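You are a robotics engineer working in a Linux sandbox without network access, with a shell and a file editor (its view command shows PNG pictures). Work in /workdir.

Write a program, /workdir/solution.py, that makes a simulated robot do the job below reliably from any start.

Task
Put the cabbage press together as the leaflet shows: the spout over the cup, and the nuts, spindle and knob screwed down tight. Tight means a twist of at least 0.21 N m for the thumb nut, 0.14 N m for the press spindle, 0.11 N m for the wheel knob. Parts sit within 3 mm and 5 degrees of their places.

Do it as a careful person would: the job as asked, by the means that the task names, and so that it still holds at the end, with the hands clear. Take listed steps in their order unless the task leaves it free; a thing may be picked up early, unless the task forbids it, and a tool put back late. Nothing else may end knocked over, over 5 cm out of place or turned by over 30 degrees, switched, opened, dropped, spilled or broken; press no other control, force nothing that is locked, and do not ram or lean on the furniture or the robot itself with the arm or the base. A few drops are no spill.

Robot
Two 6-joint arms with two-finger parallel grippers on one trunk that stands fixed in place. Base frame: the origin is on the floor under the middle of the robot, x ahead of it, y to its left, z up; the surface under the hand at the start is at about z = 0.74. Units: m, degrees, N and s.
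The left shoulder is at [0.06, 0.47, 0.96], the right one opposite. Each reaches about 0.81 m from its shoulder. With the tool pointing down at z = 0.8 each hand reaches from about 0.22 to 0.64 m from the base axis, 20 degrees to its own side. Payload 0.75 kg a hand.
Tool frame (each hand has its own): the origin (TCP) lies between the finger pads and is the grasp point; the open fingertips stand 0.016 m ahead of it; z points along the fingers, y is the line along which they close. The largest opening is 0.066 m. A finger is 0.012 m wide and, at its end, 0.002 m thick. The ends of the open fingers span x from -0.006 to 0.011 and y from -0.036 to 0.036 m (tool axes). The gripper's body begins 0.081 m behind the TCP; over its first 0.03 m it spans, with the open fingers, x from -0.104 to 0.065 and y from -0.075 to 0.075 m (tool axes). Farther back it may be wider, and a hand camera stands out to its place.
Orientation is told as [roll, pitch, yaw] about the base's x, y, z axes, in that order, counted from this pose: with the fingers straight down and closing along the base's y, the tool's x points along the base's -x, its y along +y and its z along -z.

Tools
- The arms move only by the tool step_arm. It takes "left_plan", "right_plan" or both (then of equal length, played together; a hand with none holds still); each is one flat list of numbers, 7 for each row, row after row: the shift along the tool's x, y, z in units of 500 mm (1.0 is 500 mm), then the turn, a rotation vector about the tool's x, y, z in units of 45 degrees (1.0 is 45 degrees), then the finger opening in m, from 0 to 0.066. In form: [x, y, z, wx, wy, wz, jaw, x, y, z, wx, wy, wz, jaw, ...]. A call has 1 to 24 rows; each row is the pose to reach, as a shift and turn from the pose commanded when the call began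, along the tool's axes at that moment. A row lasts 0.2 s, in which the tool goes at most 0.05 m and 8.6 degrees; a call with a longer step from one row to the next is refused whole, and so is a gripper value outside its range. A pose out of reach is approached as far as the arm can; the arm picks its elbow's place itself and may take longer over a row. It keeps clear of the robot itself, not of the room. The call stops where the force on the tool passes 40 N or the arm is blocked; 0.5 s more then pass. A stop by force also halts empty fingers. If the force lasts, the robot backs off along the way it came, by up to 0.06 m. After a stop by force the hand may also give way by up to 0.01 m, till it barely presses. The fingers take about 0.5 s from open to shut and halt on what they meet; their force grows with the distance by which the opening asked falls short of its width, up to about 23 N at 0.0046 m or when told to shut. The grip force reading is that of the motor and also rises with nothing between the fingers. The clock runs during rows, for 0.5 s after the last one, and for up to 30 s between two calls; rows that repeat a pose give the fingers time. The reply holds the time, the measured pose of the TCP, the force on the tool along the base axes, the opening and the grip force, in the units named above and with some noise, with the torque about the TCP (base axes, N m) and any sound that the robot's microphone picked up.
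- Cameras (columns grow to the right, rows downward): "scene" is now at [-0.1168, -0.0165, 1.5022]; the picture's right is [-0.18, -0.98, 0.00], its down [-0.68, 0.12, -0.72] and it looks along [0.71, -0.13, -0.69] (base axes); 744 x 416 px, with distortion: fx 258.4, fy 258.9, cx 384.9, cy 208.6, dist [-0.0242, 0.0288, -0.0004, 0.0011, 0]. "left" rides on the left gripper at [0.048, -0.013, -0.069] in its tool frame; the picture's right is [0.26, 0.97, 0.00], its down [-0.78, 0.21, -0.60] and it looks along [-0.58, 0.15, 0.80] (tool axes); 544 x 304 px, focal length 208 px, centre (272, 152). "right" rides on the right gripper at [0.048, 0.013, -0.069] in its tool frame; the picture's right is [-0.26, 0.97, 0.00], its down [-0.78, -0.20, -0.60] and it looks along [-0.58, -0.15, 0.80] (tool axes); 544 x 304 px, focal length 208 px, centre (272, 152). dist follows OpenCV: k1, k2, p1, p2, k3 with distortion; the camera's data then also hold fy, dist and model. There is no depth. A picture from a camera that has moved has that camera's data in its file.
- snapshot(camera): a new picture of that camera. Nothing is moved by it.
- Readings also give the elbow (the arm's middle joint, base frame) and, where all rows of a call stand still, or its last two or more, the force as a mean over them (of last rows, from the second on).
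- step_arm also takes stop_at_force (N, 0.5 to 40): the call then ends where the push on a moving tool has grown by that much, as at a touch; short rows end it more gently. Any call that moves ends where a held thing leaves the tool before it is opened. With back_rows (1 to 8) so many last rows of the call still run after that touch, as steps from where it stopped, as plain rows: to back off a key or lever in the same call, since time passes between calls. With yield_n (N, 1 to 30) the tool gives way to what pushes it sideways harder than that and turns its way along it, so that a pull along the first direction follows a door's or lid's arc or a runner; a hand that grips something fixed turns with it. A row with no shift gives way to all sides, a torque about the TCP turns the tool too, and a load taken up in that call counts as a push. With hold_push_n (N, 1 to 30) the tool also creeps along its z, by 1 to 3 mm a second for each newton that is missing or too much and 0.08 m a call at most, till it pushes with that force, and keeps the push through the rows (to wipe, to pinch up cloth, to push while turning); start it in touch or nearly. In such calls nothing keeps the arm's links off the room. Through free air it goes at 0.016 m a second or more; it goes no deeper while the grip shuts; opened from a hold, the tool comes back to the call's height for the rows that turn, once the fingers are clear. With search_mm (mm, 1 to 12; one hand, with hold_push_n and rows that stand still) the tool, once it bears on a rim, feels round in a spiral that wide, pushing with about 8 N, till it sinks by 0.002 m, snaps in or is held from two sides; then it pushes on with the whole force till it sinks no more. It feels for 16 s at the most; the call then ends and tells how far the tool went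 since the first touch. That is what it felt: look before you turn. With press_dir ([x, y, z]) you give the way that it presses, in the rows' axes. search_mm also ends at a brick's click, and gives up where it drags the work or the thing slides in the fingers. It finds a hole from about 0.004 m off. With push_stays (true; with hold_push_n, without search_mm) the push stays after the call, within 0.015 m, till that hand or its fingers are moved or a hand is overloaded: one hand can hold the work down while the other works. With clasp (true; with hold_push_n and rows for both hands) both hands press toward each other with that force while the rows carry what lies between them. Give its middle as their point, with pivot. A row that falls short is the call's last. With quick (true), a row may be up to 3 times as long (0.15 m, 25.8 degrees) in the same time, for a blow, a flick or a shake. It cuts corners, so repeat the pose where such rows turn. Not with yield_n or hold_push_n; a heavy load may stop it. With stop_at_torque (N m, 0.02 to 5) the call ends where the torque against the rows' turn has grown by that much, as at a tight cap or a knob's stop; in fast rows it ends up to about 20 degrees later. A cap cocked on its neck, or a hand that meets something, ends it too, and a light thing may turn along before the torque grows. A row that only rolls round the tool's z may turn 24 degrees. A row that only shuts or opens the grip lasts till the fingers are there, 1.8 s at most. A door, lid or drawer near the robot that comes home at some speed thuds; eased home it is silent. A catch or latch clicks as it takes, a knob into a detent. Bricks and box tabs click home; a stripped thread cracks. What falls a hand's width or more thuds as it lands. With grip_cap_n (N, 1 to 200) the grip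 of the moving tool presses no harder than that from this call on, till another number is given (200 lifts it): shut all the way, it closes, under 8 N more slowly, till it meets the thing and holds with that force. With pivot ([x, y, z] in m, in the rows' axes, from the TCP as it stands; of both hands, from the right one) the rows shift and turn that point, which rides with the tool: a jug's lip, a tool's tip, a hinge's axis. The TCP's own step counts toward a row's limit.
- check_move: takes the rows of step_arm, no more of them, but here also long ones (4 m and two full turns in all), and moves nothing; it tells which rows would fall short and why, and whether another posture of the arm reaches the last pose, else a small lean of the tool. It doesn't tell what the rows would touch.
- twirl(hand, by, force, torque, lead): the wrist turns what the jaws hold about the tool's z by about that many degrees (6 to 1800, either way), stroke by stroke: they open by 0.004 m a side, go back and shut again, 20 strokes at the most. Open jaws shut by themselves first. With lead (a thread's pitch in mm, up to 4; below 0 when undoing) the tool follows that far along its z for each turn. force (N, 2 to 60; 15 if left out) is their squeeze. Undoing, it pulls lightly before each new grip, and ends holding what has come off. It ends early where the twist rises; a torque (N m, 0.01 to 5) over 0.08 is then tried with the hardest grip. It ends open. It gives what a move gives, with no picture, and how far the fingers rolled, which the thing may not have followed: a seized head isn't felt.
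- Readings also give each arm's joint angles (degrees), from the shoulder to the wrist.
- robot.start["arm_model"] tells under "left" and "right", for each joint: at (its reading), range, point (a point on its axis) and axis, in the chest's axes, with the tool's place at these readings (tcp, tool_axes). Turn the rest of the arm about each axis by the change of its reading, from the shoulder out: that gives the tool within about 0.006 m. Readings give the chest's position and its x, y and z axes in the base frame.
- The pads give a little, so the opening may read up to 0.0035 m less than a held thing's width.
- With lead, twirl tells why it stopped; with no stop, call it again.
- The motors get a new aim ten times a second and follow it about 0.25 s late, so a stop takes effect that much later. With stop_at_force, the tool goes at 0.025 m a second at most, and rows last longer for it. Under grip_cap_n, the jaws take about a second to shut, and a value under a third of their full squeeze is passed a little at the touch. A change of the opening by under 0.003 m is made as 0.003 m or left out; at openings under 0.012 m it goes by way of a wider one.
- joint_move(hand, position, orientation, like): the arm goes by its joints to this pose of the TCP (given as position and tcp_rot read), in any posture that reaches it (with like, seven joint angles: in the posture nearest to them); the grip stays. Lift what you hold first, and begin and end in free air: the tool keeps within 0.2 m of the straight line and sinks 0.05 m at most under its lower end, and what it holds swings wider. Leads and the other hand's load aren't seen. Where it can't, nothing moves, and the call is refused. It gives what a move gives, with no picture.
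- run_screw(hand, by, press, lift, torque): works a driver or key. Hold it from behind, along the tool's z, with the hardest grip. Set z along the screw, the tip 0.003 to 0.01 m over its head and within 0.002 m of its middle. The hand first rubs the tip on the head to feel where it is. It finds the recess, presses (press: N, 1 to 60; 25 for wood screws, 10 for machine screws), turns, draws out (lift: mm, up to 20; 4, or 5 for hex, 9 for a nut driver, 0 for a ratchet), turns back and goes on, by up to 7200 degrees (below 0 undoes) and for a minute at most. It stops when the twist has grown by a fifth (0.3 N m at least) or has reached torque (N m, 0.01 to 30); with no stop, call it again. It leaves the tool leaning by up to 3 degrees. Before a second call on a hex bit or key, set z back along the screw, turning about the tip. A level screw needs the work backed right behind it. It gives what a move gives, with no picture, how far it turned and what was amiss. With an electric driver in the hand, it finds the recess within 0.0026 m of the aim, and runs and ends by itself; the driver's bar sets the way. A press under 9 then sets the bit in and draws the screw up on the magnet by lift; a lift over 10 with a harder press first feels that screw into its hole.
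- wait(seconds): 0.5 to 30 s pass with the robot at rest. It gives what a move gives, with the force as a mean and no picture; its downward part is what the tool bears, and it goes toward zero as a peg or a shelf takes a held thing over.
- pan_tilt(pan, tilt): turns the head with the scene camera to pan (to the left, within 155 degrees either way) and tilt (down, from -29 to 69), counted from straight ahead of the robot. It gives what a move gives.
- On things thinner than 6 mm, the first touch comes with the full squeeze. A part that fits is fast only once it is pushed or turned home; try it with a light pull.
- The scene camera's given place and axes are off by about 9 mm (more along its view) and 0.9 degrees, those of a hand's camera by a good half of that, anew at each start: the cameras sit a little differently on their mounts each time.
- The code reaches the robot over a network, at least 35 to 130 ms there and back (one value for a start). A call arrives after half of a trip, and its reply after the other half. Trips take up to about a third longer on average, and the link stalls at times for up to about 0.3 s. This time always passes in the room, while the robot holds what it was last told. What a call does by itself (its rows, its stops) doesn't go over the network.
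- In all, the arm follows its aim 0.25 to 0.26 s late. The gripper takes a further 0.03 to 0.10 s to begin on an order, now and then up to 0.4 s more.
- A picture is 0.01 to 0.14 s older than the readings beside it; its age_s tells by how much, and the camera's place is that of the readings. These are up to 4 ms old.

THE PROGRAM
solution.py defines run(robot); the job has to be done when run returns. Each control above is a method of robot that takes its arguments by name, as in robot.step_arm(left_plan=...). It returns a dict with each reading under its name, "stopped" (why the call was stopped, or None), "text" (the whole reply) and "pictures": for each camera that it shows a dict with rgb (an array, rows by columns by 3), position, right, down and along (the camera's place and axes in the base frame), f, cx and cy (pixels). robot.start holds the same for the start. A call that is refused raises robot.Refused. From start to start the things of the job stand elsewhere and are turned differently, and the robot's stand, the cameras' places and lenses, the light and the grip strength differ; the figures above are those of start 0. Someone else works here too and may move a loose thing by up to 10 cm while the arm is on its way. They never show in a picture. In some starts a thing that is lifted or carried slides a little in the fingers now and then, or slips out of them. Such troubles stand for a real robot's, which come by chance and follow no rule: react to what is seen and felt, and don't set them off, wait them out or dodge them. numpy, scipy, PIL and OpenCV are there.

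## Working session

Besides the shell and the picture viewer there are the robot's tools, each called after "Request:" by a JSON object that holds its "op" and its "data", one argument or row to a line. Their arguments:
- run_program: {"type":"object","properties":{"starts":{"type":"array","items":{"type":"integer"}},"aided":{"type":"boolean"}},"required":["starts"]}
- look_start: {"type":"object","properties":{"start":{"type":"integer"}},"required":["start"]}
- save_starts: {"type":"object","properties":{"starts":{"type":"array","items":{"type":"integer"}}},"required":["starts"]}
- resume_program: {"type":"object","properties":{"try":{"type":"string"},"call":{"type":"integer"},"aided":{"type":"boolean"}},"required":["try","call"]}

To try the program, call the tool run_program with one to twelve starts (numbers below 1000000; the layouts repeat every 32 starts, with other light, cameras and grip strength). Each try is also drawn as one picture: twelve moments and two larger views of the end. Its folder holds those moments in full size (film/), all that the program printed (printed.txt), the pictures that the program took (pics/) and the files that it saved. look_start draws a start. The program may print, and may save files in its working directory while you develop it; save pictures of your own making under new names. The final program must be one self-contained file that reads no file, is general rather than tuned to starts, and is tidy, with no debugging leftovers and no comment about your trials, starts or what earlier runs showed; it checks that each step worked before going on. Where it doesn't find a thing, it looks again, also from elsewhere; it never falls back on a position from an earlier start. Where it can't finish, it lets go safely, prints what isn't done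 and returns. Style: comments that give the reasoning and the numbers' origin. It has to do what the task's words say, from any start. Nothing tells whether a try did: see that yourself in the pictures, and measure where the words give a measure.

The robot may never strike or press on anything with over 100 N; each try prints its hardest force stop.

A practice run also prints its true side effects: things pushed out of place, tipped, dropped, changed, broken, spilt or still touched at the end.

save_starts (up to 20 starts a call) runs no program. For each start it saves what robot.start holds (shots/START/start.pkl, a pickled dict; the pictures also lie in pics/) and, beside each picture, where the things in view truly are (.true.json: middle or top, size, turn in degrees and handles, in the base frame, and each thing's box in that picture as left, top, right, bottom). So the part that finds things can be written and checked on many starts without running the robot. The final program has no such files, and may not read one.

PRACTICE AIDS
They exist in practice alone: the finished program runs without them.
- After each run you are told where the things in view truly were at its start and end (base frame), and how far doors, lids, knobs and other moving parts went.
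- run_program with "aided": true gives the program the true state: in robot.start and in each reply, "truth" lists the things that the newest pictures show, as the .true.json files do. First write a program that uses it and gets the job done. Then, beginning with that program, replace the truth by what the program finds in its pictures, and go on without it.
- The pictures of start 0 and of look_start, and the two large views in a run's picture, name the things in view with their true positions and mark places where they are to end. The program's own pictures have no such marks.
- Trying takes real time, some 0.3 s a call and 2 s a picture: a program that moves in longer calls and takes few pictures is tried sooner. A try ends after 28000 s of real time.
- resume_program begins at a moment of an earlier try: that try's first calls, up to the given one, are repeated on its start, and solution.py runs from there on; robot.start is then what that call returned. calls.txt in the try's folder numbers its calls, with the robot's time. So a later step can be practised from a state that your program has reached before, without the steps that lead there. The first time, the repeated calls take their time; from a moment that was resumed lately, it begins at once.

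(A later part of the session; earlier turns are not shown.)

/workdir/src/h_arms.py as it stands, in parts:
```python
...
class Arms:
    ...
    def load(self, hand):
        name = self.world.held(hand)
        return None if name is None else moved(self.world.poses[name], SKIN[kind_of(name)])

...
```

```bash
cd /workdir; cat src/k_screws.py; sed -n '1,/^class Sliding/p' src/j_skills.py
```

```text
from j_skills import *

# ----------------------------------------------------------------------------
# Screwing down, by strokes of the wrist's roll with the fingers upright on the part's axis.
# ----------------------------------------------------------------------------

# Pitch and length of each thread in mm, from the parts' descent, and the task's twist in N m.
Thread = namedtuple('Thread', 'pitch length tight')
THREADS = dict(nut=Thread(1.25, 7, 0.21), spindle=Thread(6, 30, 0.14), knob=Thread(1.25, 7.5, 0.11))
STROKE = 158 * DEG                       # to either side of the roll's middle
SEATED = 4 * MM                          # a screw that is seen this near to its thread's end may be at it
LOADED = 0.07                            # a twist above this, in N m, is more than the reading's scatter


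def upright(hand, point, roll=0.0):
    """The pose with the fingers straight down at a point and the wrist's roll at that angle."""
    return pose(point, aimed(heading_to(hand, point), 0, roll))


def rolled(T, angle, pitch=0.0):
    """The rows that roll the tool from a pose, 23.5 degrees at a time, and follow a thread."""
    count = int(np.ceil(abs(angle) / (23.5 * DEG)))
    return [T @ pose(EZ * pitch * MM * part / (2 * np.pi), about(2, part)) for part in angle * np.arange(1, count + 1) / count]


class Screwing:
    """One part being screwed down by one hand."""

    def __init__(self, arms, eyes, name):
        self.arms, self.eyes, self.world, self.name = arms, eyes, arms.world, name
        self.thread, self.hold = THREADS[kind_of(name)], HOLDS[kind_of(name)][0]
        self.seat = pose((SEATS[name].place - self.thread.length * EZ) * MM)
        self.hand = min(HANDS, key=lambda hand: range_to(hand, self.world.at(name)[:3, 3]))
        self.width = self.hold.width * MM
        self.frictions = [0.14]          # what the roll reads while it turns freely, in N m
        self.wary = 0                    # short steps still to be made after a stop by torque
        self.best, self.slips = 0, 0     # the highest twist at the thread's end; how often the fingers slipped there

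    def twist(self):
        return self.arms.reading[self.hand + '_moment'][2] - np.median(self.frictions)

    def roll(self):
        return self.world.joints[self.hand][5]

    def to_go(self):
        return (self.world.at(self.name) - self.world.at('base') @ self.seat)[2, 3]

    def grip_pose(self):
        """Over the thread's axis, with the wrist wound back and the fingertips clear of what the part comes down on."""
        place = (self.world.at('base') @ self.seat)[:3, 3] + EZ * max(self.to_go() + (self.hold.height + self.hold.ahead) * MM, 21 * MM)
        return upright(self.hand, place, self.world.offsets[self.hand][5] - STROKE)

    def turn_by(self, angle, press, **options):
        """Roll the wrist; True if the rising twist stopped it."""
        arms, hand, before = self.arms, self.hand, self.roll()
        start = arms.aim[hand] @ pose(press * EZ)
        stopped = arms.play({hand: [start] * (press > 0) + rolled(start, angle, self.thread.pitch)}, **options)
        note('   ROLL', round(angle / DEG), 'at', round(self.roll() / DEG), 'M', arms.reading[hand + '_moment'][2], round(self.twist(), 2), (stopped or '')[:60])  #dev
        if stopped and 'torque' not in stopped and not (self.best > LOADED and 'left the tool' in stopped):
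            raise Trouble(f'turning the {self.name}: {stopped}')
        sunk = (self.roll() - before) / (2 * np.pi) * self.thread.pitch
        self.world.loosen(self.name, doubt(np.array([0, 0, 0.4 * sunk]), 0), -sunk * MM * np.eye(6)[2])
        return bool(stopped)

    def stroke(self):
        """Grip and turn as far as the wrist goes, or till the twist suffices or the fingers slip."""
        arms, world, hand = self.arms, self.world, self.hand
        wanted = 1.6 * self.thread.tight + 0.06      # friction grows with the load, and the reading scatters
        arms.settle(hand, self.grip_pose(), across=1.5 * MM, upward=2 * MM, tries=3)
        arms.grip(hand, 0)
        if abs(world.opening[hand] - self.width) > 4 * MM:
            raise Trouble(f'the grip on the {self.name} is {world.opening[hand] / MM:.0f} mm wide')
        press, twist, loaded = 2 * MM, 0, []     # a slight push keeps the part on its thread
        while self.roll() < STROKE - 2 * DEG and self.best < wanted:
            # A stop by torque may fail to come, and fingers that slip for long walk off the part. So the last
            # millimetres go in short steps, as do those after such a stop, with a reading at rest after each.
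            free, room = (self.to_go() / MM - 1.5) / self.thread.pitch * 2 * np.pi, STROKE - self.roll()
            easy = twist < LOADED and self.best < 2 * LOADED
            if not loaded:
                place = world.at(hand)[:2, 3]
            if free > 30 * DEG and easy and self.wary <= 0:
                self.wary, press = 3 * self.turn_by(min(free, room), press, stop_at_torque=0.05), 0
                if self.wary:
                    continue
            else:
                step = 20 if easy and self.wary < 3 else np.clip((wanted - twist) / 0.02, 3, 8)
                self.turn_by(min(step * DEG, room), press)
                self.wary, press = self.wary - 1, 0
            twist = self.twist()
            if abs(twist) < LOADED and self.best < 2 * LOADED:
                self.frictions.append(arms.reading[hand + '_moment'][2])
            self.best = max(self.best, twist) if self.to_go() < SEATED else 0
            loaded = loaded + [twist] if twist > LOADED or max(loaded, default=0) > 2 * LOADED else []
            walked = size(world.at(hand)[:2, 3] - place) > 3 * MM or world.opening[hand] < self.width - 4 * MM
            if loaded and (walked or len(loaded) >= 10 or twist < max(loaded) - 0.12):
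                self.slips += self.best > 2 * LOADED
                return

    def tight(self):
        """Fingers that slip give no more; then the twist counts with less of a margin, after three slips with none."""
        margin = (0.12, 0.06, 0.04, -0.04)[min(self.slips, 3)]
        return self.best >= self.thread.tight + margin and self.to_go() < SEATED

    def run(self):
        arms, world, hand = self.arms, self.world, self.hand
        arms.travel(OTHER[hand], PARK[OTHER[hand]])          # the camera's bracket sweeps a wide circle
        arms.jaw[hand] = self.width + 17 * MM
        arms.travel(hand, shifted(self.grip_pose(), 0.03 * EZ))
        for _ in range(int(self.thread.length / self.thread.pitch * np.pi / STROKE) + 7):
            self.eyes.look(hand, 'base', 'beam', self.name)
            self.stroke()
            note('   LEFT', self.name, round(self.to_go() / MM, 1), 'best', round(self.best, 2), 'slips', self.slips); truth_of(kind_of(self.name))  #dev
            arms.grip(hand, self.width + 17 * MM)
            arms.regain_aim(hand)
            if self.tight():
                break
            back = -STROKE - self.roll()
            over = arms.straight(hand, self.grip_pose() @ pose(axes=about(2, -back)), 0.02)
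            if arms.play({hand: over + rolled(over[-1], back)}):
                raise Trouble(f'the {hand} wrist was stopped while it wound back')
        arms.glide(hand, shifted(world.at(hand), 0.04 * EZ), free=True)
        if not self.tight():
            raise Trouble(f'the {self.name} did not get tight')
        if self.best < self.thread.tight:
            print(f'The fingers slip on the {self.name} at about {self.best:.2f} N m; it may not be quite tight.')
from i_eyes import *

# ----------------------------------------------------------------------------
# Taking parts up and putting them in their places.
# ----------------------------------------------------------------------------

PRESS = 5 * MM                           # overtravel that makes the soft arm bear on a thing with about 3 N


class Carrying:
    """One part on its way in one hand."""

    def __init__(self, arms, eyes, name, hand):
        self.arms, self.eyes, self.world, self.name, self.hand = arms, eyes, arms.world, name, hand
        self.cameras, self.parent, self.target = [hand], None, None

    def check(self, stopped, doing):
        if stopped:
            raise Trouble(f'{doing} the {self.name}: {stopped}')

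    def approach(self, move):
        """Bring the open fingers round the part."""
        arms, world, name, hand = self.arms, self.world, self.name, self.hand
        arms.jaw[hand] = min(move.width + AIR, WIDE)
        planned = world.at(name)
        arms.travel(hand, backed_off(planned @ move.grip))
        for distance in (0.02, 0):
            if not self.eyes.look(hand, name):
                world.drop(name)
                raise Trouble(f'the {name} is not where it was')
            if planned[:3, 2] @ world.at(name)[:3, 2] < np.cos(25 * DEG):
                raise Trouble(f'the {name} lies otherwise than it seemed')
            arms.settle(hand, backed_off(world.at(name) @ move.grip, distance), across=1.5 * MM, tries=2 if distance else 4)
        self.eyes.look(hand, name)

    def shut(self, move):
        world, name = self.world, self.name
        self.arms.grip(self.hand, 0)
        opening = world.opening[self.hand] + 1 * MM      # the pads give
        if abs(opening - move.width) < 3.5 * MM:
            return
        if name != 'spindle' or abs(opening - SHANK * MM) > 2 * MM or lean_of(world.at(name)) < 20 * DEG:
            world.drop(name)
            raise Trouble(f'the grip on the {name} is {opening / MM:.0f} mm wide')
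        tool, T = world.at(self.hand), world.at(name)    # it has turned on the table till its shank lies square between the pads
        angle = wrap(2 * (np.arctan2(*tool[1::-1, 1]) + np.pi / 2 - np.arctan2(*T[1::-1, 2]))) / 2
        pads = pose(carry(tool, 0.012 * EZ))
        world.loosen(name, doubt(np.array([4, 4, 1]), 3), step_between(T, pads @ pose(axes=about(2, angle)) @ inverse(pads) @ T))

    def take(self, move, rise):
        """Grip the part and lift it straight up. A curved wall turns till it lies square between the pads."""
        arms, world, name, hand = self.arms, self.world, self.name, self.hand
        self.approach(move)
        self.shut(move)
        world.attach(name, hand)
        world.loosen(name, world.play(name, (0.7, 2, 0.7), (1, 1.5, 1), 4 * (kind_of(name) in BY_WALL)))
        self.check(arms.glide(hand, shifted(world.at(hand), rise * EZ)), 'lifting')
        self.eyes.look(hand, name)
        note('   in hand', (step_between(inverse(move.grip), world.poses[name]) / ([MM] * 3 + [DEG] * 3)).round(1))  #dev

    def foot(self):
        return self.world.poses[self.name][:3, 3]

    def goal(self):
        return self.world.at(self.parent) @ self.target

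    def miss(self):
        """Where the part's foot is, seen from its goal."""
        return self.world.at(self.name)[:3, 3] - self.goal()[:3, 3]

    def tool_for(self, height):
        return shifted(self.goal(), height * EZ) @ inverse(self.world.poses[self.name])

    def look(self):
        for camera in self.cameras:
            self.eyes.look_at_press(camera, self.name) if self.parent else self.eyes.look(camera, self.name)
        note('   AT', self.name, (self.miss() / MM).round(1), 'lean', (self.world.at(self.name)[:2, 2] / DEG).round(1)); truth_of(kind_of(self.name))  #dev

    def arrive(self, stop, parent):
        """Carry the part to above the stop's best pose for it."""
        world, goal = self.world, best_goal(stop, self.hand)
        if goal is None:
            raise Trouble(f'the {self.name} lies badly in the hand')
        self.parent, self.target = parent, inverse(world.at(parent)) @ goal
        self.arms.travel(self.hand, self.tool_for(stop.rise))
        world.loosen(self.name, world.play(self.name, (0.3, 0.1, 0.3), (0.7, 0.7, 0.3)))

    def call_watcher(self, height):
        """The other hand's camera comes to see the guide from the side."""
        if len(self.cameras) == 1 and self.eyes.face(OTHER[self.hand], self.goal()[:3, 3] + height * EZ, 0.2, 55 * DEG):
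            self.cameras.append(OTHER[self.hand])

    def line_up(self, height):
        """Bring the part over its guide, by what the cameras see."""
        for above, across in ((12 * MM, 2 * MM), (5 * MM, 1 * MM)):
            self.look()
            if self.miss()[2] > height + above - 4 * MM or above < 6 * MM:
                self.arms.settle(self.hand, self.tool_for(height + above), self.foot(), across, upward=3 * MM)

    def bear_down(self, height, within, guided=False):
        """Lower the part to that height, and wiggle it while it is held up. True if it got there."""
        arms = self.arms
        self.check(arms.dip(self.hand, self.foot(), self.miss()[2] - height + PRESS), 'lowering')
        for radius in (2.5, 4, 6) if guided else (1.2, 2.2, 3.2):
            note('   DOWN', self.name, (self.miss() / MM).round(1), 'wanted', round(height / MM, 1))  #dev
            if self.miss()[2] < height + within:
                break
            self.check(arms.wiggle(self.hand, self.foot(), self.goal()[:3, 3], radius * MM, PRESS + 1 * MM, guided), 'wiggling')
        self.world.loosen(self.name, self.world.play(self.name, (0.5, 0.1, 0.5), (0.5, 1, 0.3)))
        self.look()
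        return self.miss()[2] < height + within

    def enter(self, entry):
        """Get the part into the guide that begins that far over its goal."""
        depth = min(entry, 4 * MM)
        for within in (2, 2.4, 2.8, 3.2):                # what the fingers hide may hang a little lower than it seems
            self.line_up(entry)
            if self.bear_down(entry - depth, within * MM) and size(self.miss()[:2]) < 2.5 * MM:
                return
            self.check(self.arms.dip(self.hand, self.foot(), -0.008), 'lifting')
            self.call_watcher(entry)
        raise Trouble(f'the {self.name} does not go in')

    def sink(self):
        """Lower the part along its guide, by stretches short enough that a jam stays gentle."""
        for _ in range(9):
            left = self.miss()[2]
            if left < 10 * MM:
                break
            wanted = max(left - 0.035, 5 * MM)
            self.check(self.arms.glide(self.hand, self.tool_for(wanted), 0.008), 'lowering')
            jammed = self.miss()[2] > wanted + 8 * MM and not self.bear_down(self.miss()[2] - 4 * MM, 1.5 * MM, guided=True)
            if jammed and kind_of(self.name) == 'sleeve' and self.miss()[2] < 0.07:
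                return                   # only the hand's push to the side holds it up; let go, it slips the rest of the way
        if self.miss()[2] > 2 * MM and not self.bear_down(0, 3 * MM) and self.miss()[2] > 8 * MM:
            raise Trouble(f'the {self.name} does not go all the way down')

    def release(self):
        arms, world, hand = self.arms, self.world, self.hand
        arms.relax(hand)                 # a push that is left would jerk the opening fingers
        world.attach(self.name, None)
        arms.grip(hand, world.opening[hand] + AIR + 1 * MM)
        world.loosen(self.name, doubt(1, 1.5))
        self.check(arms.glide(hand, backed_off(world.at(hand))), 'leaving')

    def build_in(self, watched):
        """Put the part on its seat in the press."""
        world, name, entry = self.world, self.name, SEATS[self.name].entry * MM
        self.arrive(seat_stop(world, name), 'base')
        if watched:
            self.call_watcher(entry)
        self.enter(entry)
        self.sink()
        self.release()
        if entry > 8 * MM:               # a long guide holds the part on its axis, however it has turned in the fingers
            slipped = self.miss()[2] * (self.miss()[2] > 10 * MM)
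            world.loosen(name, doubt(np.array([3, 3, 1]), 3), -slipped * np.eye(6)[2])
            upright = pose(self.goal()[:3, 3], about(2, yaw_of(world.at(name))))
            world.assume(name, 'base', upright, np.eye(6)[[0, 1, 3, 4]], (1 * MM, 1 * MM, 1 * DEG, 1 * DEG))

    def lay_down(self, stop):
        """Put the part on the table."""
        self.arrive(stop, None)
        self.look()
        self.arms.settle(self.hand, self.tool_for(8 * MM), self.foot(), across=4 * MM, upward=3 * MM, tries=2)
        self.check(self.arms.glide(self.hand, self.tool_for(-PRESS), 0.004), 'lowering')
        self.release()
        self.world.assume(self.name, None, self.goal(), np.eye(6)[2:5], (0.3 * MM, 0.3 * DEG, 0.3 * DEG))
        if lean_of(self.goal()) > 20 * DEG:
            self.world.suspect(self.name)
        self.look()


class Aiming:
    """The pan, which turns freely on the pedestal, is turned there till its spout points at the cup."""

    def __init__(self, arms, eyes, name):
        self.arms, self.eyes, self.world, self.name = arms, eyes, arms.world, name

    def measure(self):
        """By what angle the pan has yet to be turned."""
        world, name = self.world, self.name
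        hands = sorted(HANDS, key=lambda hand: range_to(hand, world.at(name)[:3, 3]))
        if not any(self.eyes.find_mouth(hand) for hand in hands):
            hand = first_of(hand for hand in hands if self.eyes.face(hand, world.at(name)[:3, 3], 0.22, 15 * DEG))
            if hand:
                world.recast(name, self.eyes.spun(hand, self.eyes.picture(hand), name, world.at(name)))
            raise Trouble('the spout does not show where it should')
        note('   SPOUT', round(wrap(yaw_of(seats(name, world.at('base'))[0]) - yaw_of(world.at(name))) / DEG, 1)); truth_of('pan', 'base')  #dev
        return wrap(yaw_of(seats(name, world.at('base'))[0]) - yaw_of(world.at(name)))

    def turn(self, angle):
        """Grip the wall and lead it about the pan's axis."""
        arms, world, name = self.arms, self.world, self.name
        move = best_move(Stop(world, name, world.at(name)), seat_stop(world, name))
        if move is None:
            raise Trouble(f'no hand gets at the {name} to turn it')
        carrying, hand = Carrying(arms, self.eyes, name, move.hand), move.hand
        carrying.approach(move)
        axis, start = pose(world.at(name)[:3, 3]), world.at(hand)
        carrying.shut(move)
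        goal = axis @ pose(axes=about(2, angle)) @ inverse(axis) @ start
        along = unit((goal - start)[:3, 3])
        for _ in range(3):
            short = (goal - world.at(hand))[:3, 3] @ along
            note('   TURN', round(angle / DEG, 1), 'short', round(short / MM, 1))  #dev
            if short < 0.8 * MM:
                break
            carrying.check(arms.glide(hand, goal, 0.003), 'turning')
        world.loosen(name, doubt(0, 3 * EZ), angle * np.eye(6)[5])
        carrying.release()

    def run(self):
        angle = self.measure()
        for _ in range(4):
            if abs(angle) > 2 * DEG:
                self.turn(angle)
                angle = self.measure()
        if abs(angle) > 4 * DEG:
            raise Trouble('the spout does not point at the cup')


class Sliding:
```

```bash
cd /workdir/dev; export OMP_NUM_THREADS=1 OPENBLAS_NUM_THREADS=1; python3 - <<'E'
import sys; sys.path[:0]=['/workdir/dev','/workdir/src']
from rec import *
from n_job import *
import glob
def series(run):
    prev=None
    for f in sorted(glob.glob(f'/workdir/runs/{run}/w/*.pkl'),key=lambda s:int(s.split('/')[-1][:-4])):
        w,cam,shot,truth=pickle.load(open(f,'rb'))
        if not truth: continue
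        d={t['name']:t for t in truth}
        if 'juice pan' in d and 'press base' in d:
            p,b=d['juice pan'],d['press base']
            if abs(p['centre'][2]-0.795)>0.003: continue
            cur=(p['yaw']-b['yaw'],b['yaw'],tuple(np.round(b['centre'][:2],2)))
            if cur!=prev: print(run,f.split('/')[-1],cur)
            prev=cur
series('063_start233')
for r in ('062_start229','062_start231','062_start234','062_start237'): series(r)
E
```

```text
063_start233 812.pkl (2.0, -88.0, (np.float64(0.43), np.float64(-0.16)))
063_start233 841.pkl (1.0, -79.0, (np.float64(0.48), np.float64(-0.14)))
063_start233 870.pkl (-2.0, -81.0, (np.float64(0.52), np.float64(-0.1)))
063_start233 886.pkl (-10.0, -88.0, (np.float64(0.56), np.float64(-0.05)))
063_start233 910.pkl (-9.0, -95.0, (np.float64(0.43), np.float64(0.09)))
063_start233 928.pkl (-10.0, -92.0, (np.float64(0.51), np.float64(0.13)))
063_start233 954.pkl (-9.0, -85.0, (np.float64(0.37), np.float64(-0.03)))
063_start233 986.pkl (-10.0, -84.0, (np.float64(0.38), np.float64(-0.02)))
063_start233 1097.pkl (-10.0, -84.0, (np.float64(0.39), np.float64(-0.02)))
063_start233 1125.pkl (-11.0, -90.0, (np.float64(0.4), np.float64(-0.04)))
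063_start233 1152.pkl (-12.0, -90.0, (np.float64(0.4), np.float64(-0.04)))
063_start233 1207.pkl (-13.0, -90.0, (np.float64(0.4), np.float64(-0.04)))
062_start229 153.pkl (17.0, -90.0, (np.float64(0.57), np.float64(0.11)))
062_start229 167.pkl (-2.0, -90.0, (np.float64(0.57), np.float64(0.11)))
062_start229 240.pkl (-2.0, -90.0, (np.float64(0.49), np.float64(0.07)))
062_start229 331.pkl (-1.0, -89.0, (np.float64(0.43), np.float64(0.07)))
062_start229 386.pkl (-1.0, -90.0, (np.float64(0.43), np.float64(0.01)))
062_start229 750.pkl (-1.0, -84.0, (np.float64(0.43), np.float64(0.09)))
062_start229 1005.pkl (-1.0, -87.0, (np.float64(0.56), np.float64(0.1)))
062_start231 116.pkl (0.0, -90.0, (np.float64(0.42), np.float64(0.11)))
062_start231 299.pkl (1.0, -92.0, (np.float64(0.36), np.float64(0.06)))
062_start231 723.pkl (1.0, -89.0, (np.float64(0.41), np.float64(0.1)))
062_start234 171.pkl (-83.0, -91.0, (np.float64(0.45), np.float64(-0.02)))
062_start234 188.pkl (1.0, -91.0, (np.float64(0.45), np.float64(-0.02)))
062_start234 489.pkl (0.0, -90.0, (np.float64(0.38), np.float64(-0.04)))
062_start234 824.pkl (0.0, -87.0, (np.float64(0.51), np.float64(0.0)))
062_start237 132.pkl (256.0, -90.0, (np.float64(0.47), np.float64(0.11)))
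062_start237 142.pkl (-1.0, -90.0, (np.float64(0.47), np.float64(0.11)))
062_start237 219.pkl (-1.0, -90.0, (np.float64(0.33), np.float64(0.07)))
062_start237 944.pkl (-1.0, -88.0, (np.float64(0.44), np.float64(0.1)))
062_start237 973.pkl (-1.0, -86.0, (np.float64(0.46), np.float64(0.12)))
062_start237 989.pkl (-1.0, -84.0, (np.float64(0.47), np.float64(0.15)))
062_start237 1042.pkl (-1.0, -89.0, (np.float64(0.47), np.float64(0.12)))
```

```bash
cd /workdir; sed -n '215,266p' runs/063_start233/log.txt | grep -v "fit " | cut -c1-220; cat src/g2_plans.py; cat src/g_room.py
```

```text
      #874 t=1496.5  L n=4 p=[534.   -6.4 800.2] F=[-10.3, 9.5, 4.8] w=36.0/0.0   
   settle left [-1.1 -1.6  1. ] 0.3 [ 0.   0.1 -0.1  0.3  0.2] [1.  0.7 1.3 1.8 0.6]
   settle right [  8.7  27.2 -27. ] 0.2 [-0.   0.1 -0.2  0.1  0.2] [1.3 1.1 1.2 1.1 1.4]
      #875 t=1498.0  R n=4 p=[ 559.5 -177.5  810.5] F=[-8.0, -3.6, 4.4] w=36.0/0.0   
   settle right [ 0.  -1.3  0.3] 0.2 [-0.1  0.  -0.2 -0.2  0.2] [1.2 1.1 1.1 0.9 1.3]
      #876 t=1499.0  L n=1 p=[533.4  -7.2 800.2] F=[-8.5, 8.0, 5.4] w=19.1/32.8 R n=1 p=[ 560.1 -177.5  809.8] F=[-10.2, -3.7, 4.3] w=18.2/33.0   
      #877 t=1502.0  L n=11 p=[533.5  -7.5 800.4] F=[-14.2, 0.9, -1.4] w=19.1/32.8 R n=11 p=[ 560.4 -176.8  810.2] F=[-16.4, -16.7, 0.9] w=18.2/32.6   
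   SLID 0 3 [[-0.1, 0.3], [-0.3, -0.7]] [[11.0, 3.0, 6.0], [7.0, 15.0, 6.0]]
      #878 t=1503.4  L n=4 p=[542.7  -0.9 800.8] F=[-23.8, 4.6, -0.1] w=19.1/32.6 R n=4 p=[ 570.7 -162.3  813.2] F=[-15.2, -16.8, -1.1] w=15.5/32.7   
   SLID 1 3 [[9.2, 9.1], [-1.3, -1.1]] [[11.0, 3.0, 6.0], [7.0, 15.0, 6.0]]
      #879 t=1505.1  L n=5 p=[558.    9.3 801.1] F=[-31.0, 8.1, 3.4] w=19.1/32.6 R n=5 p=[ 583.1 -151.7  813.6] F=[-14.4, -18.0, -2.5] w=14.9/32.4   
   SLID 2 3 [[12.5, 13.9], [-4.3, 2.7]] [[12.0, 3.0, 6.0], [7.0, 17.0, 6.0]]
      #880 t=1507.2  L n=7 p=[578.1  24.4 801.9] F=[-29.5, 2.9, -0.6] w=18.8/33.5 R n=7 p=[ 593.3 -137.6  813.6] F=[-10.0, -16.0, -6.3] w=14.9/32.8   
   SLID 3 3 [[10.9, 13.6], [-5.2, 3.2]] [[14.0, 5.0, 6.0], [6.0, 19.0, 6.0]]
      #881 t=1508.2  L n=2 p=[586.4  34.2 802.3] F=[-20.7, -2.2, 0.8] w=18.5/33.0 R n=2 p=[ 596.2 -128.4  814. ] F=[-10.3, -19.2, -3.1] w=15.2/32.6   
   SLID 4 3 [[2.6, 3.8], [-8.0, -6.0]] [[14.0, 5.0, 6.0], [6.0, 19.0, 6.0]]
      #882 t=1509.4  L n=3 p=[587.6  36.3 801.9] F=[-6.3, 3.2, 0.5] w=18.5/33.4 R n=3 p=[ 596.5 -127.1  813.7] F=[1.9, 3.0, -1.1] w=14.9/32.8   
      #883 t=1510.9  L n=1 p=[587.5  36.3 801.9] F=[0.5, -0.8, -0.8] w=36.6/0.1 R n=1 p=[ 599.6 -131.9  813.8] F=[8.3, 3.2, -1.8] w=36.0/0.0   
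      #884 t=1512.6  L n=4 p=[575.7  67.9 818.5] F=[12.4, -7.3, -6.1] w=36.6/0.0   
      #885 t=1514.1  R n=4 p=[ 588.2 -161.3  836.2] F=[11.8, 4.4, -5.1] w=36.0/0.1   
      #886 picture left
      #887 picture right
        TRUTH press base [0.564, -0.05, 0.823] yaw -88.0 tilt 0 [0.74, 0.907] 
==== [] None after call 887 t=1514.1 cpu=9
ACTION slide base [0.457 0.093 0.74 ] t 1514.1
travel left [0.583 0.062 0.85 ] spare 1.5 rows 9
from g_room import *

# ----------------------------------------------------------------------------
# Choosing grips, and places to look from.
# ----------------------------------------------------------------------------

WIDE = 0.066
LIFT = 0.04                              # a part is raised this far before it is carried; the board's pegs are shorter
BACK_OFF = 0.04                          # the hand waits this far before a grip, and leaves as far after it
# Where a part is gripped, in mm: the width between the pads, that spot's distance from the part's axis,
# its height, and how far before the TCP it lies (the tips reach to 16); then the price of that hold,
# and by how many degrees the pads are out of square with the axis.
Hold = namedtuple('Hold', 'width radius height ahead price skew', defaults=[0, 0])
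HOLDS = dict(cup=[Hold(47, 0, 18, 8)], pan=[Hold(2.6, 58.7, 23.5, 6)], basket=[Hold(4.7, 46, 50, 2)],
             plunger=[Hold(20.6, 0, 54, 5)], sleeve=[Hold(19.8, 0, 104, 4), Hold(19.8, 0, 85, 4, 0.3)],
             beam=[Hold(31.8, 0, 9, 10)], nut=[Hold(29, 0, 10, 9)], knob=[Hold(25.2, 0, 11, 8)],
             wheel=[Hold(8, 41.8, 7, 11.5)], spindle=[Hold(27.5, 0, 47.5, 8), Hold(6.8, 0, 67, 9, 1.0)])
# Makeshift holds, to get a lying part out of a bad place, or to turn one that is upside down on its side.
MAKESHIFT, LAST_RESORT, SHANK = 4.0, 10.0, 13.2
RESCUES = dict(sleeve=[Hold(19.8, 0, height, 11, MAKESHIFT) for height in (40, 60, 80)],
               nut=[Hold(29, 0, 7, 12, MAKESHIFT), Hold(15, 0, 7.5, 10, MAKESHIFT + 1, 90)],
               knob=[Hold(25.2, 0, 9, 9, MAKESHIFT), Hold(23, 0, 11.5, 10, MAKESHIFT + 1, 90)],
               cup=[Hold(47, 0, 10, 8, MAKESHIFT), Hold(26, 0, 13, 5, MAKESHIFT + 1, 90)],
               spindle=[Hold(27.5, 0, 47.5, 8, MAKESHIFT), Hold(27.5, 0, 47.5, 12, MAKESHIFT + 0.5),
                        *[Hold(SHANK, 0, height, 11, MAKESHIFT + 0.5) for height in (12, 26)], Hold(6.8, 0, 73, 11, MAKESHIFT + 1.5),
                        *[Hold(29.3, 0, 47.5, 9, MAKESHIFT + abs(skew) / 12, skew) for skew in (-30, -15, 15, 30)],
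                        # Where its collar is out of reach, fingers that shut askew on the shank hold it or turn it their way.
                        *[Hold(15 + abs(skew) * 0.28, 0, 11, 13.5, LAST_RESORT, skew) for skew in (-52, -44, -30, 30, 44, 52)]])
AIR = 14 * MM                            # the fingers open this much wider than the part


class Grips:
    """All ways to grip one kind of part: tool poses in the part's frame, with widths and prices."""

    def __init__(self, kind):
        self.poses, self.widths, self.prices = np.zeros((0, 4, 4)), np.zeros(0), np.zeros(0)
        headings = np.arange(0, 360, 180 if kind == 'beam' else 15)
        if kind in BY_WALL:
            self.add(HOLDS[kind], headings, np.arange(-50, 51, 10), (1, -1))
        else:
            self.add(HOLDS[kind], headings, np.arange(-110, 111, 10))
        if kind in RESCUES:              # a lying part has its y axis level
            self.add(RESCUES[kind], np.array([-12, 0, 12, 168, 180, 192]), np.r_[-150:-29:5, 30:151:5])

    def add(self, holds, headings, tilts, sides=(0,)):
        heading, tilt, which, side = (a.ravel() for a in np.meshgrid(headings * DEG, tilts * DEG, range(len(holds)), sides))
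        width, radius, height, ahead, price, skew = np.array(holds)[which].T
        axes = about(2, heading) @ about(0, skew * DEG) @ aimed(0 * heading, tilt)
        spot = (side * radius)[:, None] * axes[..., 1] + np.outer(height, EZ)
        self.poses = np.vstack([self.poses, pose((spot - ahead[:, None] * axes[..., 2]) * MM, axes)])
        self.widths = np.r_[self.widths, width * MM]
        self.prices = np.r_[self.prices, price + np.abs(side) * (tilt / (30 * DEG)) ** 2]       # a tilt at a wall lets the part swing


GRIPS = {kind: Grips(kind) for kind in HOLDS}


def backed_off(T, distance=BACK_OFF):
    """The tool drawn back from a grip, half along the fingers and half upward."""
    return shifted(T, distance * unit(EZ - T[..., :3, 2]))


def strain(hand, *poses, margin=4 * MM):
    """How awkward the worst of these poses is; infinite where one is not within reach by that margin."""
    worst = 0
    for T in poses:
        q, spare = joints_for(hand, T)
        tilt = np.arccos(np.clip(-T[..., 2, 2], -1, 1))
        cost = ((tilt / (50 * DEG)) ** 2 + 3 * np.exp(-np.maximum(spare, 0) / 0.008) + 0.3 * (q[..., 3] / (60 * DEG)) ** 2
                + 0.15 * (q[..., 5] / np.pi) ** 2 + 0.5 * np.exp((JOINT_LOW[4] - q[..., 4]) / (10 * DEG)))
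        worst = np.maximum(worst, np.where(spare > margin, cost, np.inf))
    return worst


class Stop:
    """One end of a move: the poses in which a part may be taken up or set down there, all alike but for
    place and yaw, each with a price; how far straight up the part goes from there; and the other parts' poses."""

    def __init__(self, world, name, poses, rise=LIFT, prices=0.0, others=None):
        self.world, self.name, self.rise, self.known = world, name, rise, {}
        self.others = others or standing_parts(world, name)
        self.poses = np.reshape(poses, (-1, 4, 4))
        self.prices = np.zeros(len(self.poses)) + prices

    def strains(self, hand, grips, leeway=0):
        """For each of the part's poses and each grip. It costs extra to hold the hand as it was when something went wrong."""
        balls = moved(self.poses[0] @ grips, np.vstack([BODY_BALLS, finger_cloud(GRIPS[kind_of(self.name)].widths.min())]))
        free = (balls[..., 2] - balls[..., 3]).min(-1) > TABLE - leeway
        cost, T = np.full((len(self.poses), len(grips)), np.inf), self.poses[:, None] @ grips[free]
        cost[:, free] = strain(hand, T, backed_off(T), shifted(T, self.rise * EZ), margin=4 * MM - leeway) + self.prices[:, None]
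        for mishap in self.world.mishaps[hand]:
            cost[:, free] += 0.7 * np.exp(-(((T - mishap) / [0.5, 0.5, 0.5, 0.08]) ** 2).sum((-1, -2)))        # within 20 degrees and 8 cm
        return cost

    def crowding(self, hand, k, grip, width):
        """How tight it is for the hand there; infinite where it would touch something."""
        T = self.poses[k] @ grip
        key = hand, (np.round(T, 4) + 0.0).tobytes()
            way = np.array([T, backed_off(T, 0.3 * BACK_OFF), backed_off(T)])
            gap = -np.inf
            if Room(self.world, hand, {self.name: self.poses[k]}).around(way, width + AIR) > 0:
                room = Room(self.world, hand, self.others, floor=False)
                gap = min(room.around(way, width + AIR), room.around(shifted(T, np.outer((0.5, 1), self.rise * EZ)), width))
            # The balls are a little larger than the hand, so in need it may graze another part.
            self.known[key] = 2 * np.exp(-gap / (4 * MM)) + 2 * MAKESHIFT * (gap < 0.5 * MM) if gap > -1 * MM else np.inf


Move = namedtuple('Move', 'cost hand grip width goal')


def best_move(source, target, desperate=False):
    """The best hand and grip to bring a part from one stop to the other, or None.

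    Crowding is slow to work out, so it is added only to the option that is the cheapest so far.
    """
    grips, options, rows = GRIPS[kind_of(source.name)], [], []
    for hand in HANDS:
        first = source.strains(hand, grips.poses)[0] + np.where(desperate | (grips.prices < LAST_RESORT), grips.prices, np.inf)
        usable = np.argsort(first)[:np.isfinite(first).sum()]
        if len(usable) * len(target.poses) > 1e5:            # too many to try: only the best grips that have room
            roomy = (j for j in usable if np.isfinite(source.crowding(hand, 0, grips.poses[j], grips.widths[j])))
            usable = np.fromiter(islice(roomy, int(1e5 / len(target.poses))), int)
        options += [(hand, grips.poses[j], grips.widths[j]) for j in usable]
        rows.append((first[usable] + target.strains(hand, grips.poses[usable])).T)
    total, checked = np.vstack(rows), set()
    while np.isfinite(total.min(initial=np.inf)):
        j, k = np.unravel_index(total.argmin(), total.shape)
        hand, grip, width = options[j]
        if j not in checked:
            total[j] += source.crowding(hand, 0, grip, width)
            checked.add(j)
        elif (j, k) not in checked:
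            total[j, k] += target.crowding(hand, k, grip, width) - 0.15          # near the best will do
            checked.add((j, k))
        else:
            return Move(total[j, k], hand, grip, width, target.poses[k])
    return None


def best_goal(target, hand):
    """The best of a stop's poses for the part as it now lies in the hand, or None."""
    grip = inverse(target.world.poses[target.name])
    cost = target.strains(hand, grip[None], leeway=3 * MM)[:, 0]
    for k in np.argsort(cost)[:min(np.isfinite(cost).sum(), 40)]:
        cost[k] += min(target.crowding(hand, k, grip, target.world.opening[hand]), 3)
        if cost.argmin() == k:
            break
    return target.poses[cost.argmin()] if np.isfinite(cost.min()) else None


def viewpoints(world, hand, point, far, slant, heading=None):
    """Tool poses that show a point from about that far and that slant off the vertical, best first."""
    turns = np.meshgrid(heading_to(hand, point) + np.arange(-80, 81, 20) * DEG, np.arange(-40, 61, 10) * DEG,
                        np.array([0, -50, 50, -100, 100, -150, 150]) * DEG, far * np.array([0.85, 1, 1.2, 1.5, 1.9]))
    around, tilt, roll, distance = (a.ravel() for a in turns)
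    axes, camera = aimed(around, tilt, roll), world.poses[hand + ' camera']
    sight = axes @ camera[:3, :3] @ unit(np.array([0, -0.38, 1]))        # above the fingers in the picture
    T = pose(point - distance[:, None] * sight - axes @ camera[:3, 3], axes)
    q = joints_for(hand, T)[0]
    cost = (0.5 * strain(hand, T) + ((np.arccos(-sight[:, 2]) - slant) / (20 * DEG)) ** 2 + 6 * np.log(distance / far) ** 2
            + 0.2 * np.abs(q - world.posture(hand)).max(1))
    if heading is not None:
        cost += (wrap(np.arctan2(sight[:, 1], sight[:, 0]) - heading) / (35 * DEG)) ** 2
    return T[np.argsort(cost)[:np.isfinite(cost).sum()]]
from f_sight import *

# ----------------------------------------------------------------------------
# Room to move: the arms and what they carry are clouds of balls, the rest are solids.
# ----------------------------------------------------------------------------


def moved(T, balls):
    """Balls carried by one pose or by many."""
    centres = balls[:, :3] @ np.swapaxes(T[..., :3, :3], -1, -2) + T[..., None, :3, 3]
    return np.concatenate([centres, np.broadcast_to(balls[:, 3:], centres.shape[:-1] + (1,))], -1)


def finger_cloud(opening):
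    one = FINGER_BALLS + [0, opening / 2, 0, 0]
    return np.vstack([one, one * [1, -1, 1, 1]])


def arm_cloud(hand, q, opening, load=None):
    """The balls of an arm in one posture or many; load is more balls, in the tool's frame."""
    _, _, rolled, bent, tool = links(hand, q)
    forearm = np.array([(0, 0, -z, 0.045) for z in np.arange(0, 0.31, 0.05)])
    in_tool = [finger_cloud(opening), BODY_BALLS] + ([] if load is None else [load])
    return np.concatenate([moved(tool, np.vstack(in_tool)), moved(rolled, forearm),
                           moved(bent, np.array([(0, 0, 0.04, 0.042)]))], -2)


def standing_parts(world, *but):
    return {name: world.at(name) for name in world.parts() if world.parents[name] not in HANDS and name not in but}


class Room:
    """The things that one arm has to keep clear of: parts by name and pose, the other arm's balls, and the table."""

    GUARD = 0.014                        # the robot refuses to come this near to its own body
    FAR = 0.04                           # gaps wider than this are all the same

    def __init__(self, world, hand=None, parts=None, other=None, floor=True):
        self.parts = standing_parts(world) if parts is None else parts
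        # While a part is lost, the arms stay higher than the tallest loose one, a sleeve on its peg.
        self.hand, self.other, self.floor = hand, other, floor and TABLE + (0.125 if world and world.lost else 0)

    def gaps(self, balls):
        """The free space round each cloud of balls (... x balls x 4)."""
        flat = balls.reshape(-1, 4)
        points, gap = flat[:, :3], np.full(len(flat), self.FAR)
        if self.floor:
            gap = np.minimum(gap, np.minimum(points[:, 2] - self.floor, PLATFORM.distance(points) - self.GUARD) - flat[:, 3])
        for name, T in self.parts.items():
            kind = kind_of(name)
            near = np.flatnonzero(np.linalg.norm(points - carry(T, MIDDLE[kind]), axis=1) < BOUND[kind] + flat[:, 3] + self.FAR)
            if len(near):
                local = carry(inverse(T), points[near])
                off = np.min([solid.distance(carry(inverse(solid.frame), local)) for solid in SHAPES[kind]], 0)
                gap[near] = np.minimum(gap[near], off - flat[near, 3])
        if self.other is not None:
            apart = cKDTree(self.other[:, :3]).query(points, 6, distance_upper_bound=0.14)
            radii = np.r_[self.other[:, 3], 0][apart[1]]
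            gap = np.minimum(gap, (apart[0] - radii).min(1) - flat[:, 3])
        return gap.reshape(balls.shape[:-1]).min(-1)

    def around(self, T, opening, load=None):
        """The least free space round the arm at some tool poses."""
        return float(np.min(self.gaps(arm_cloud(self.hand, joints_for(self.hand, T)[0], opening, load))))
```

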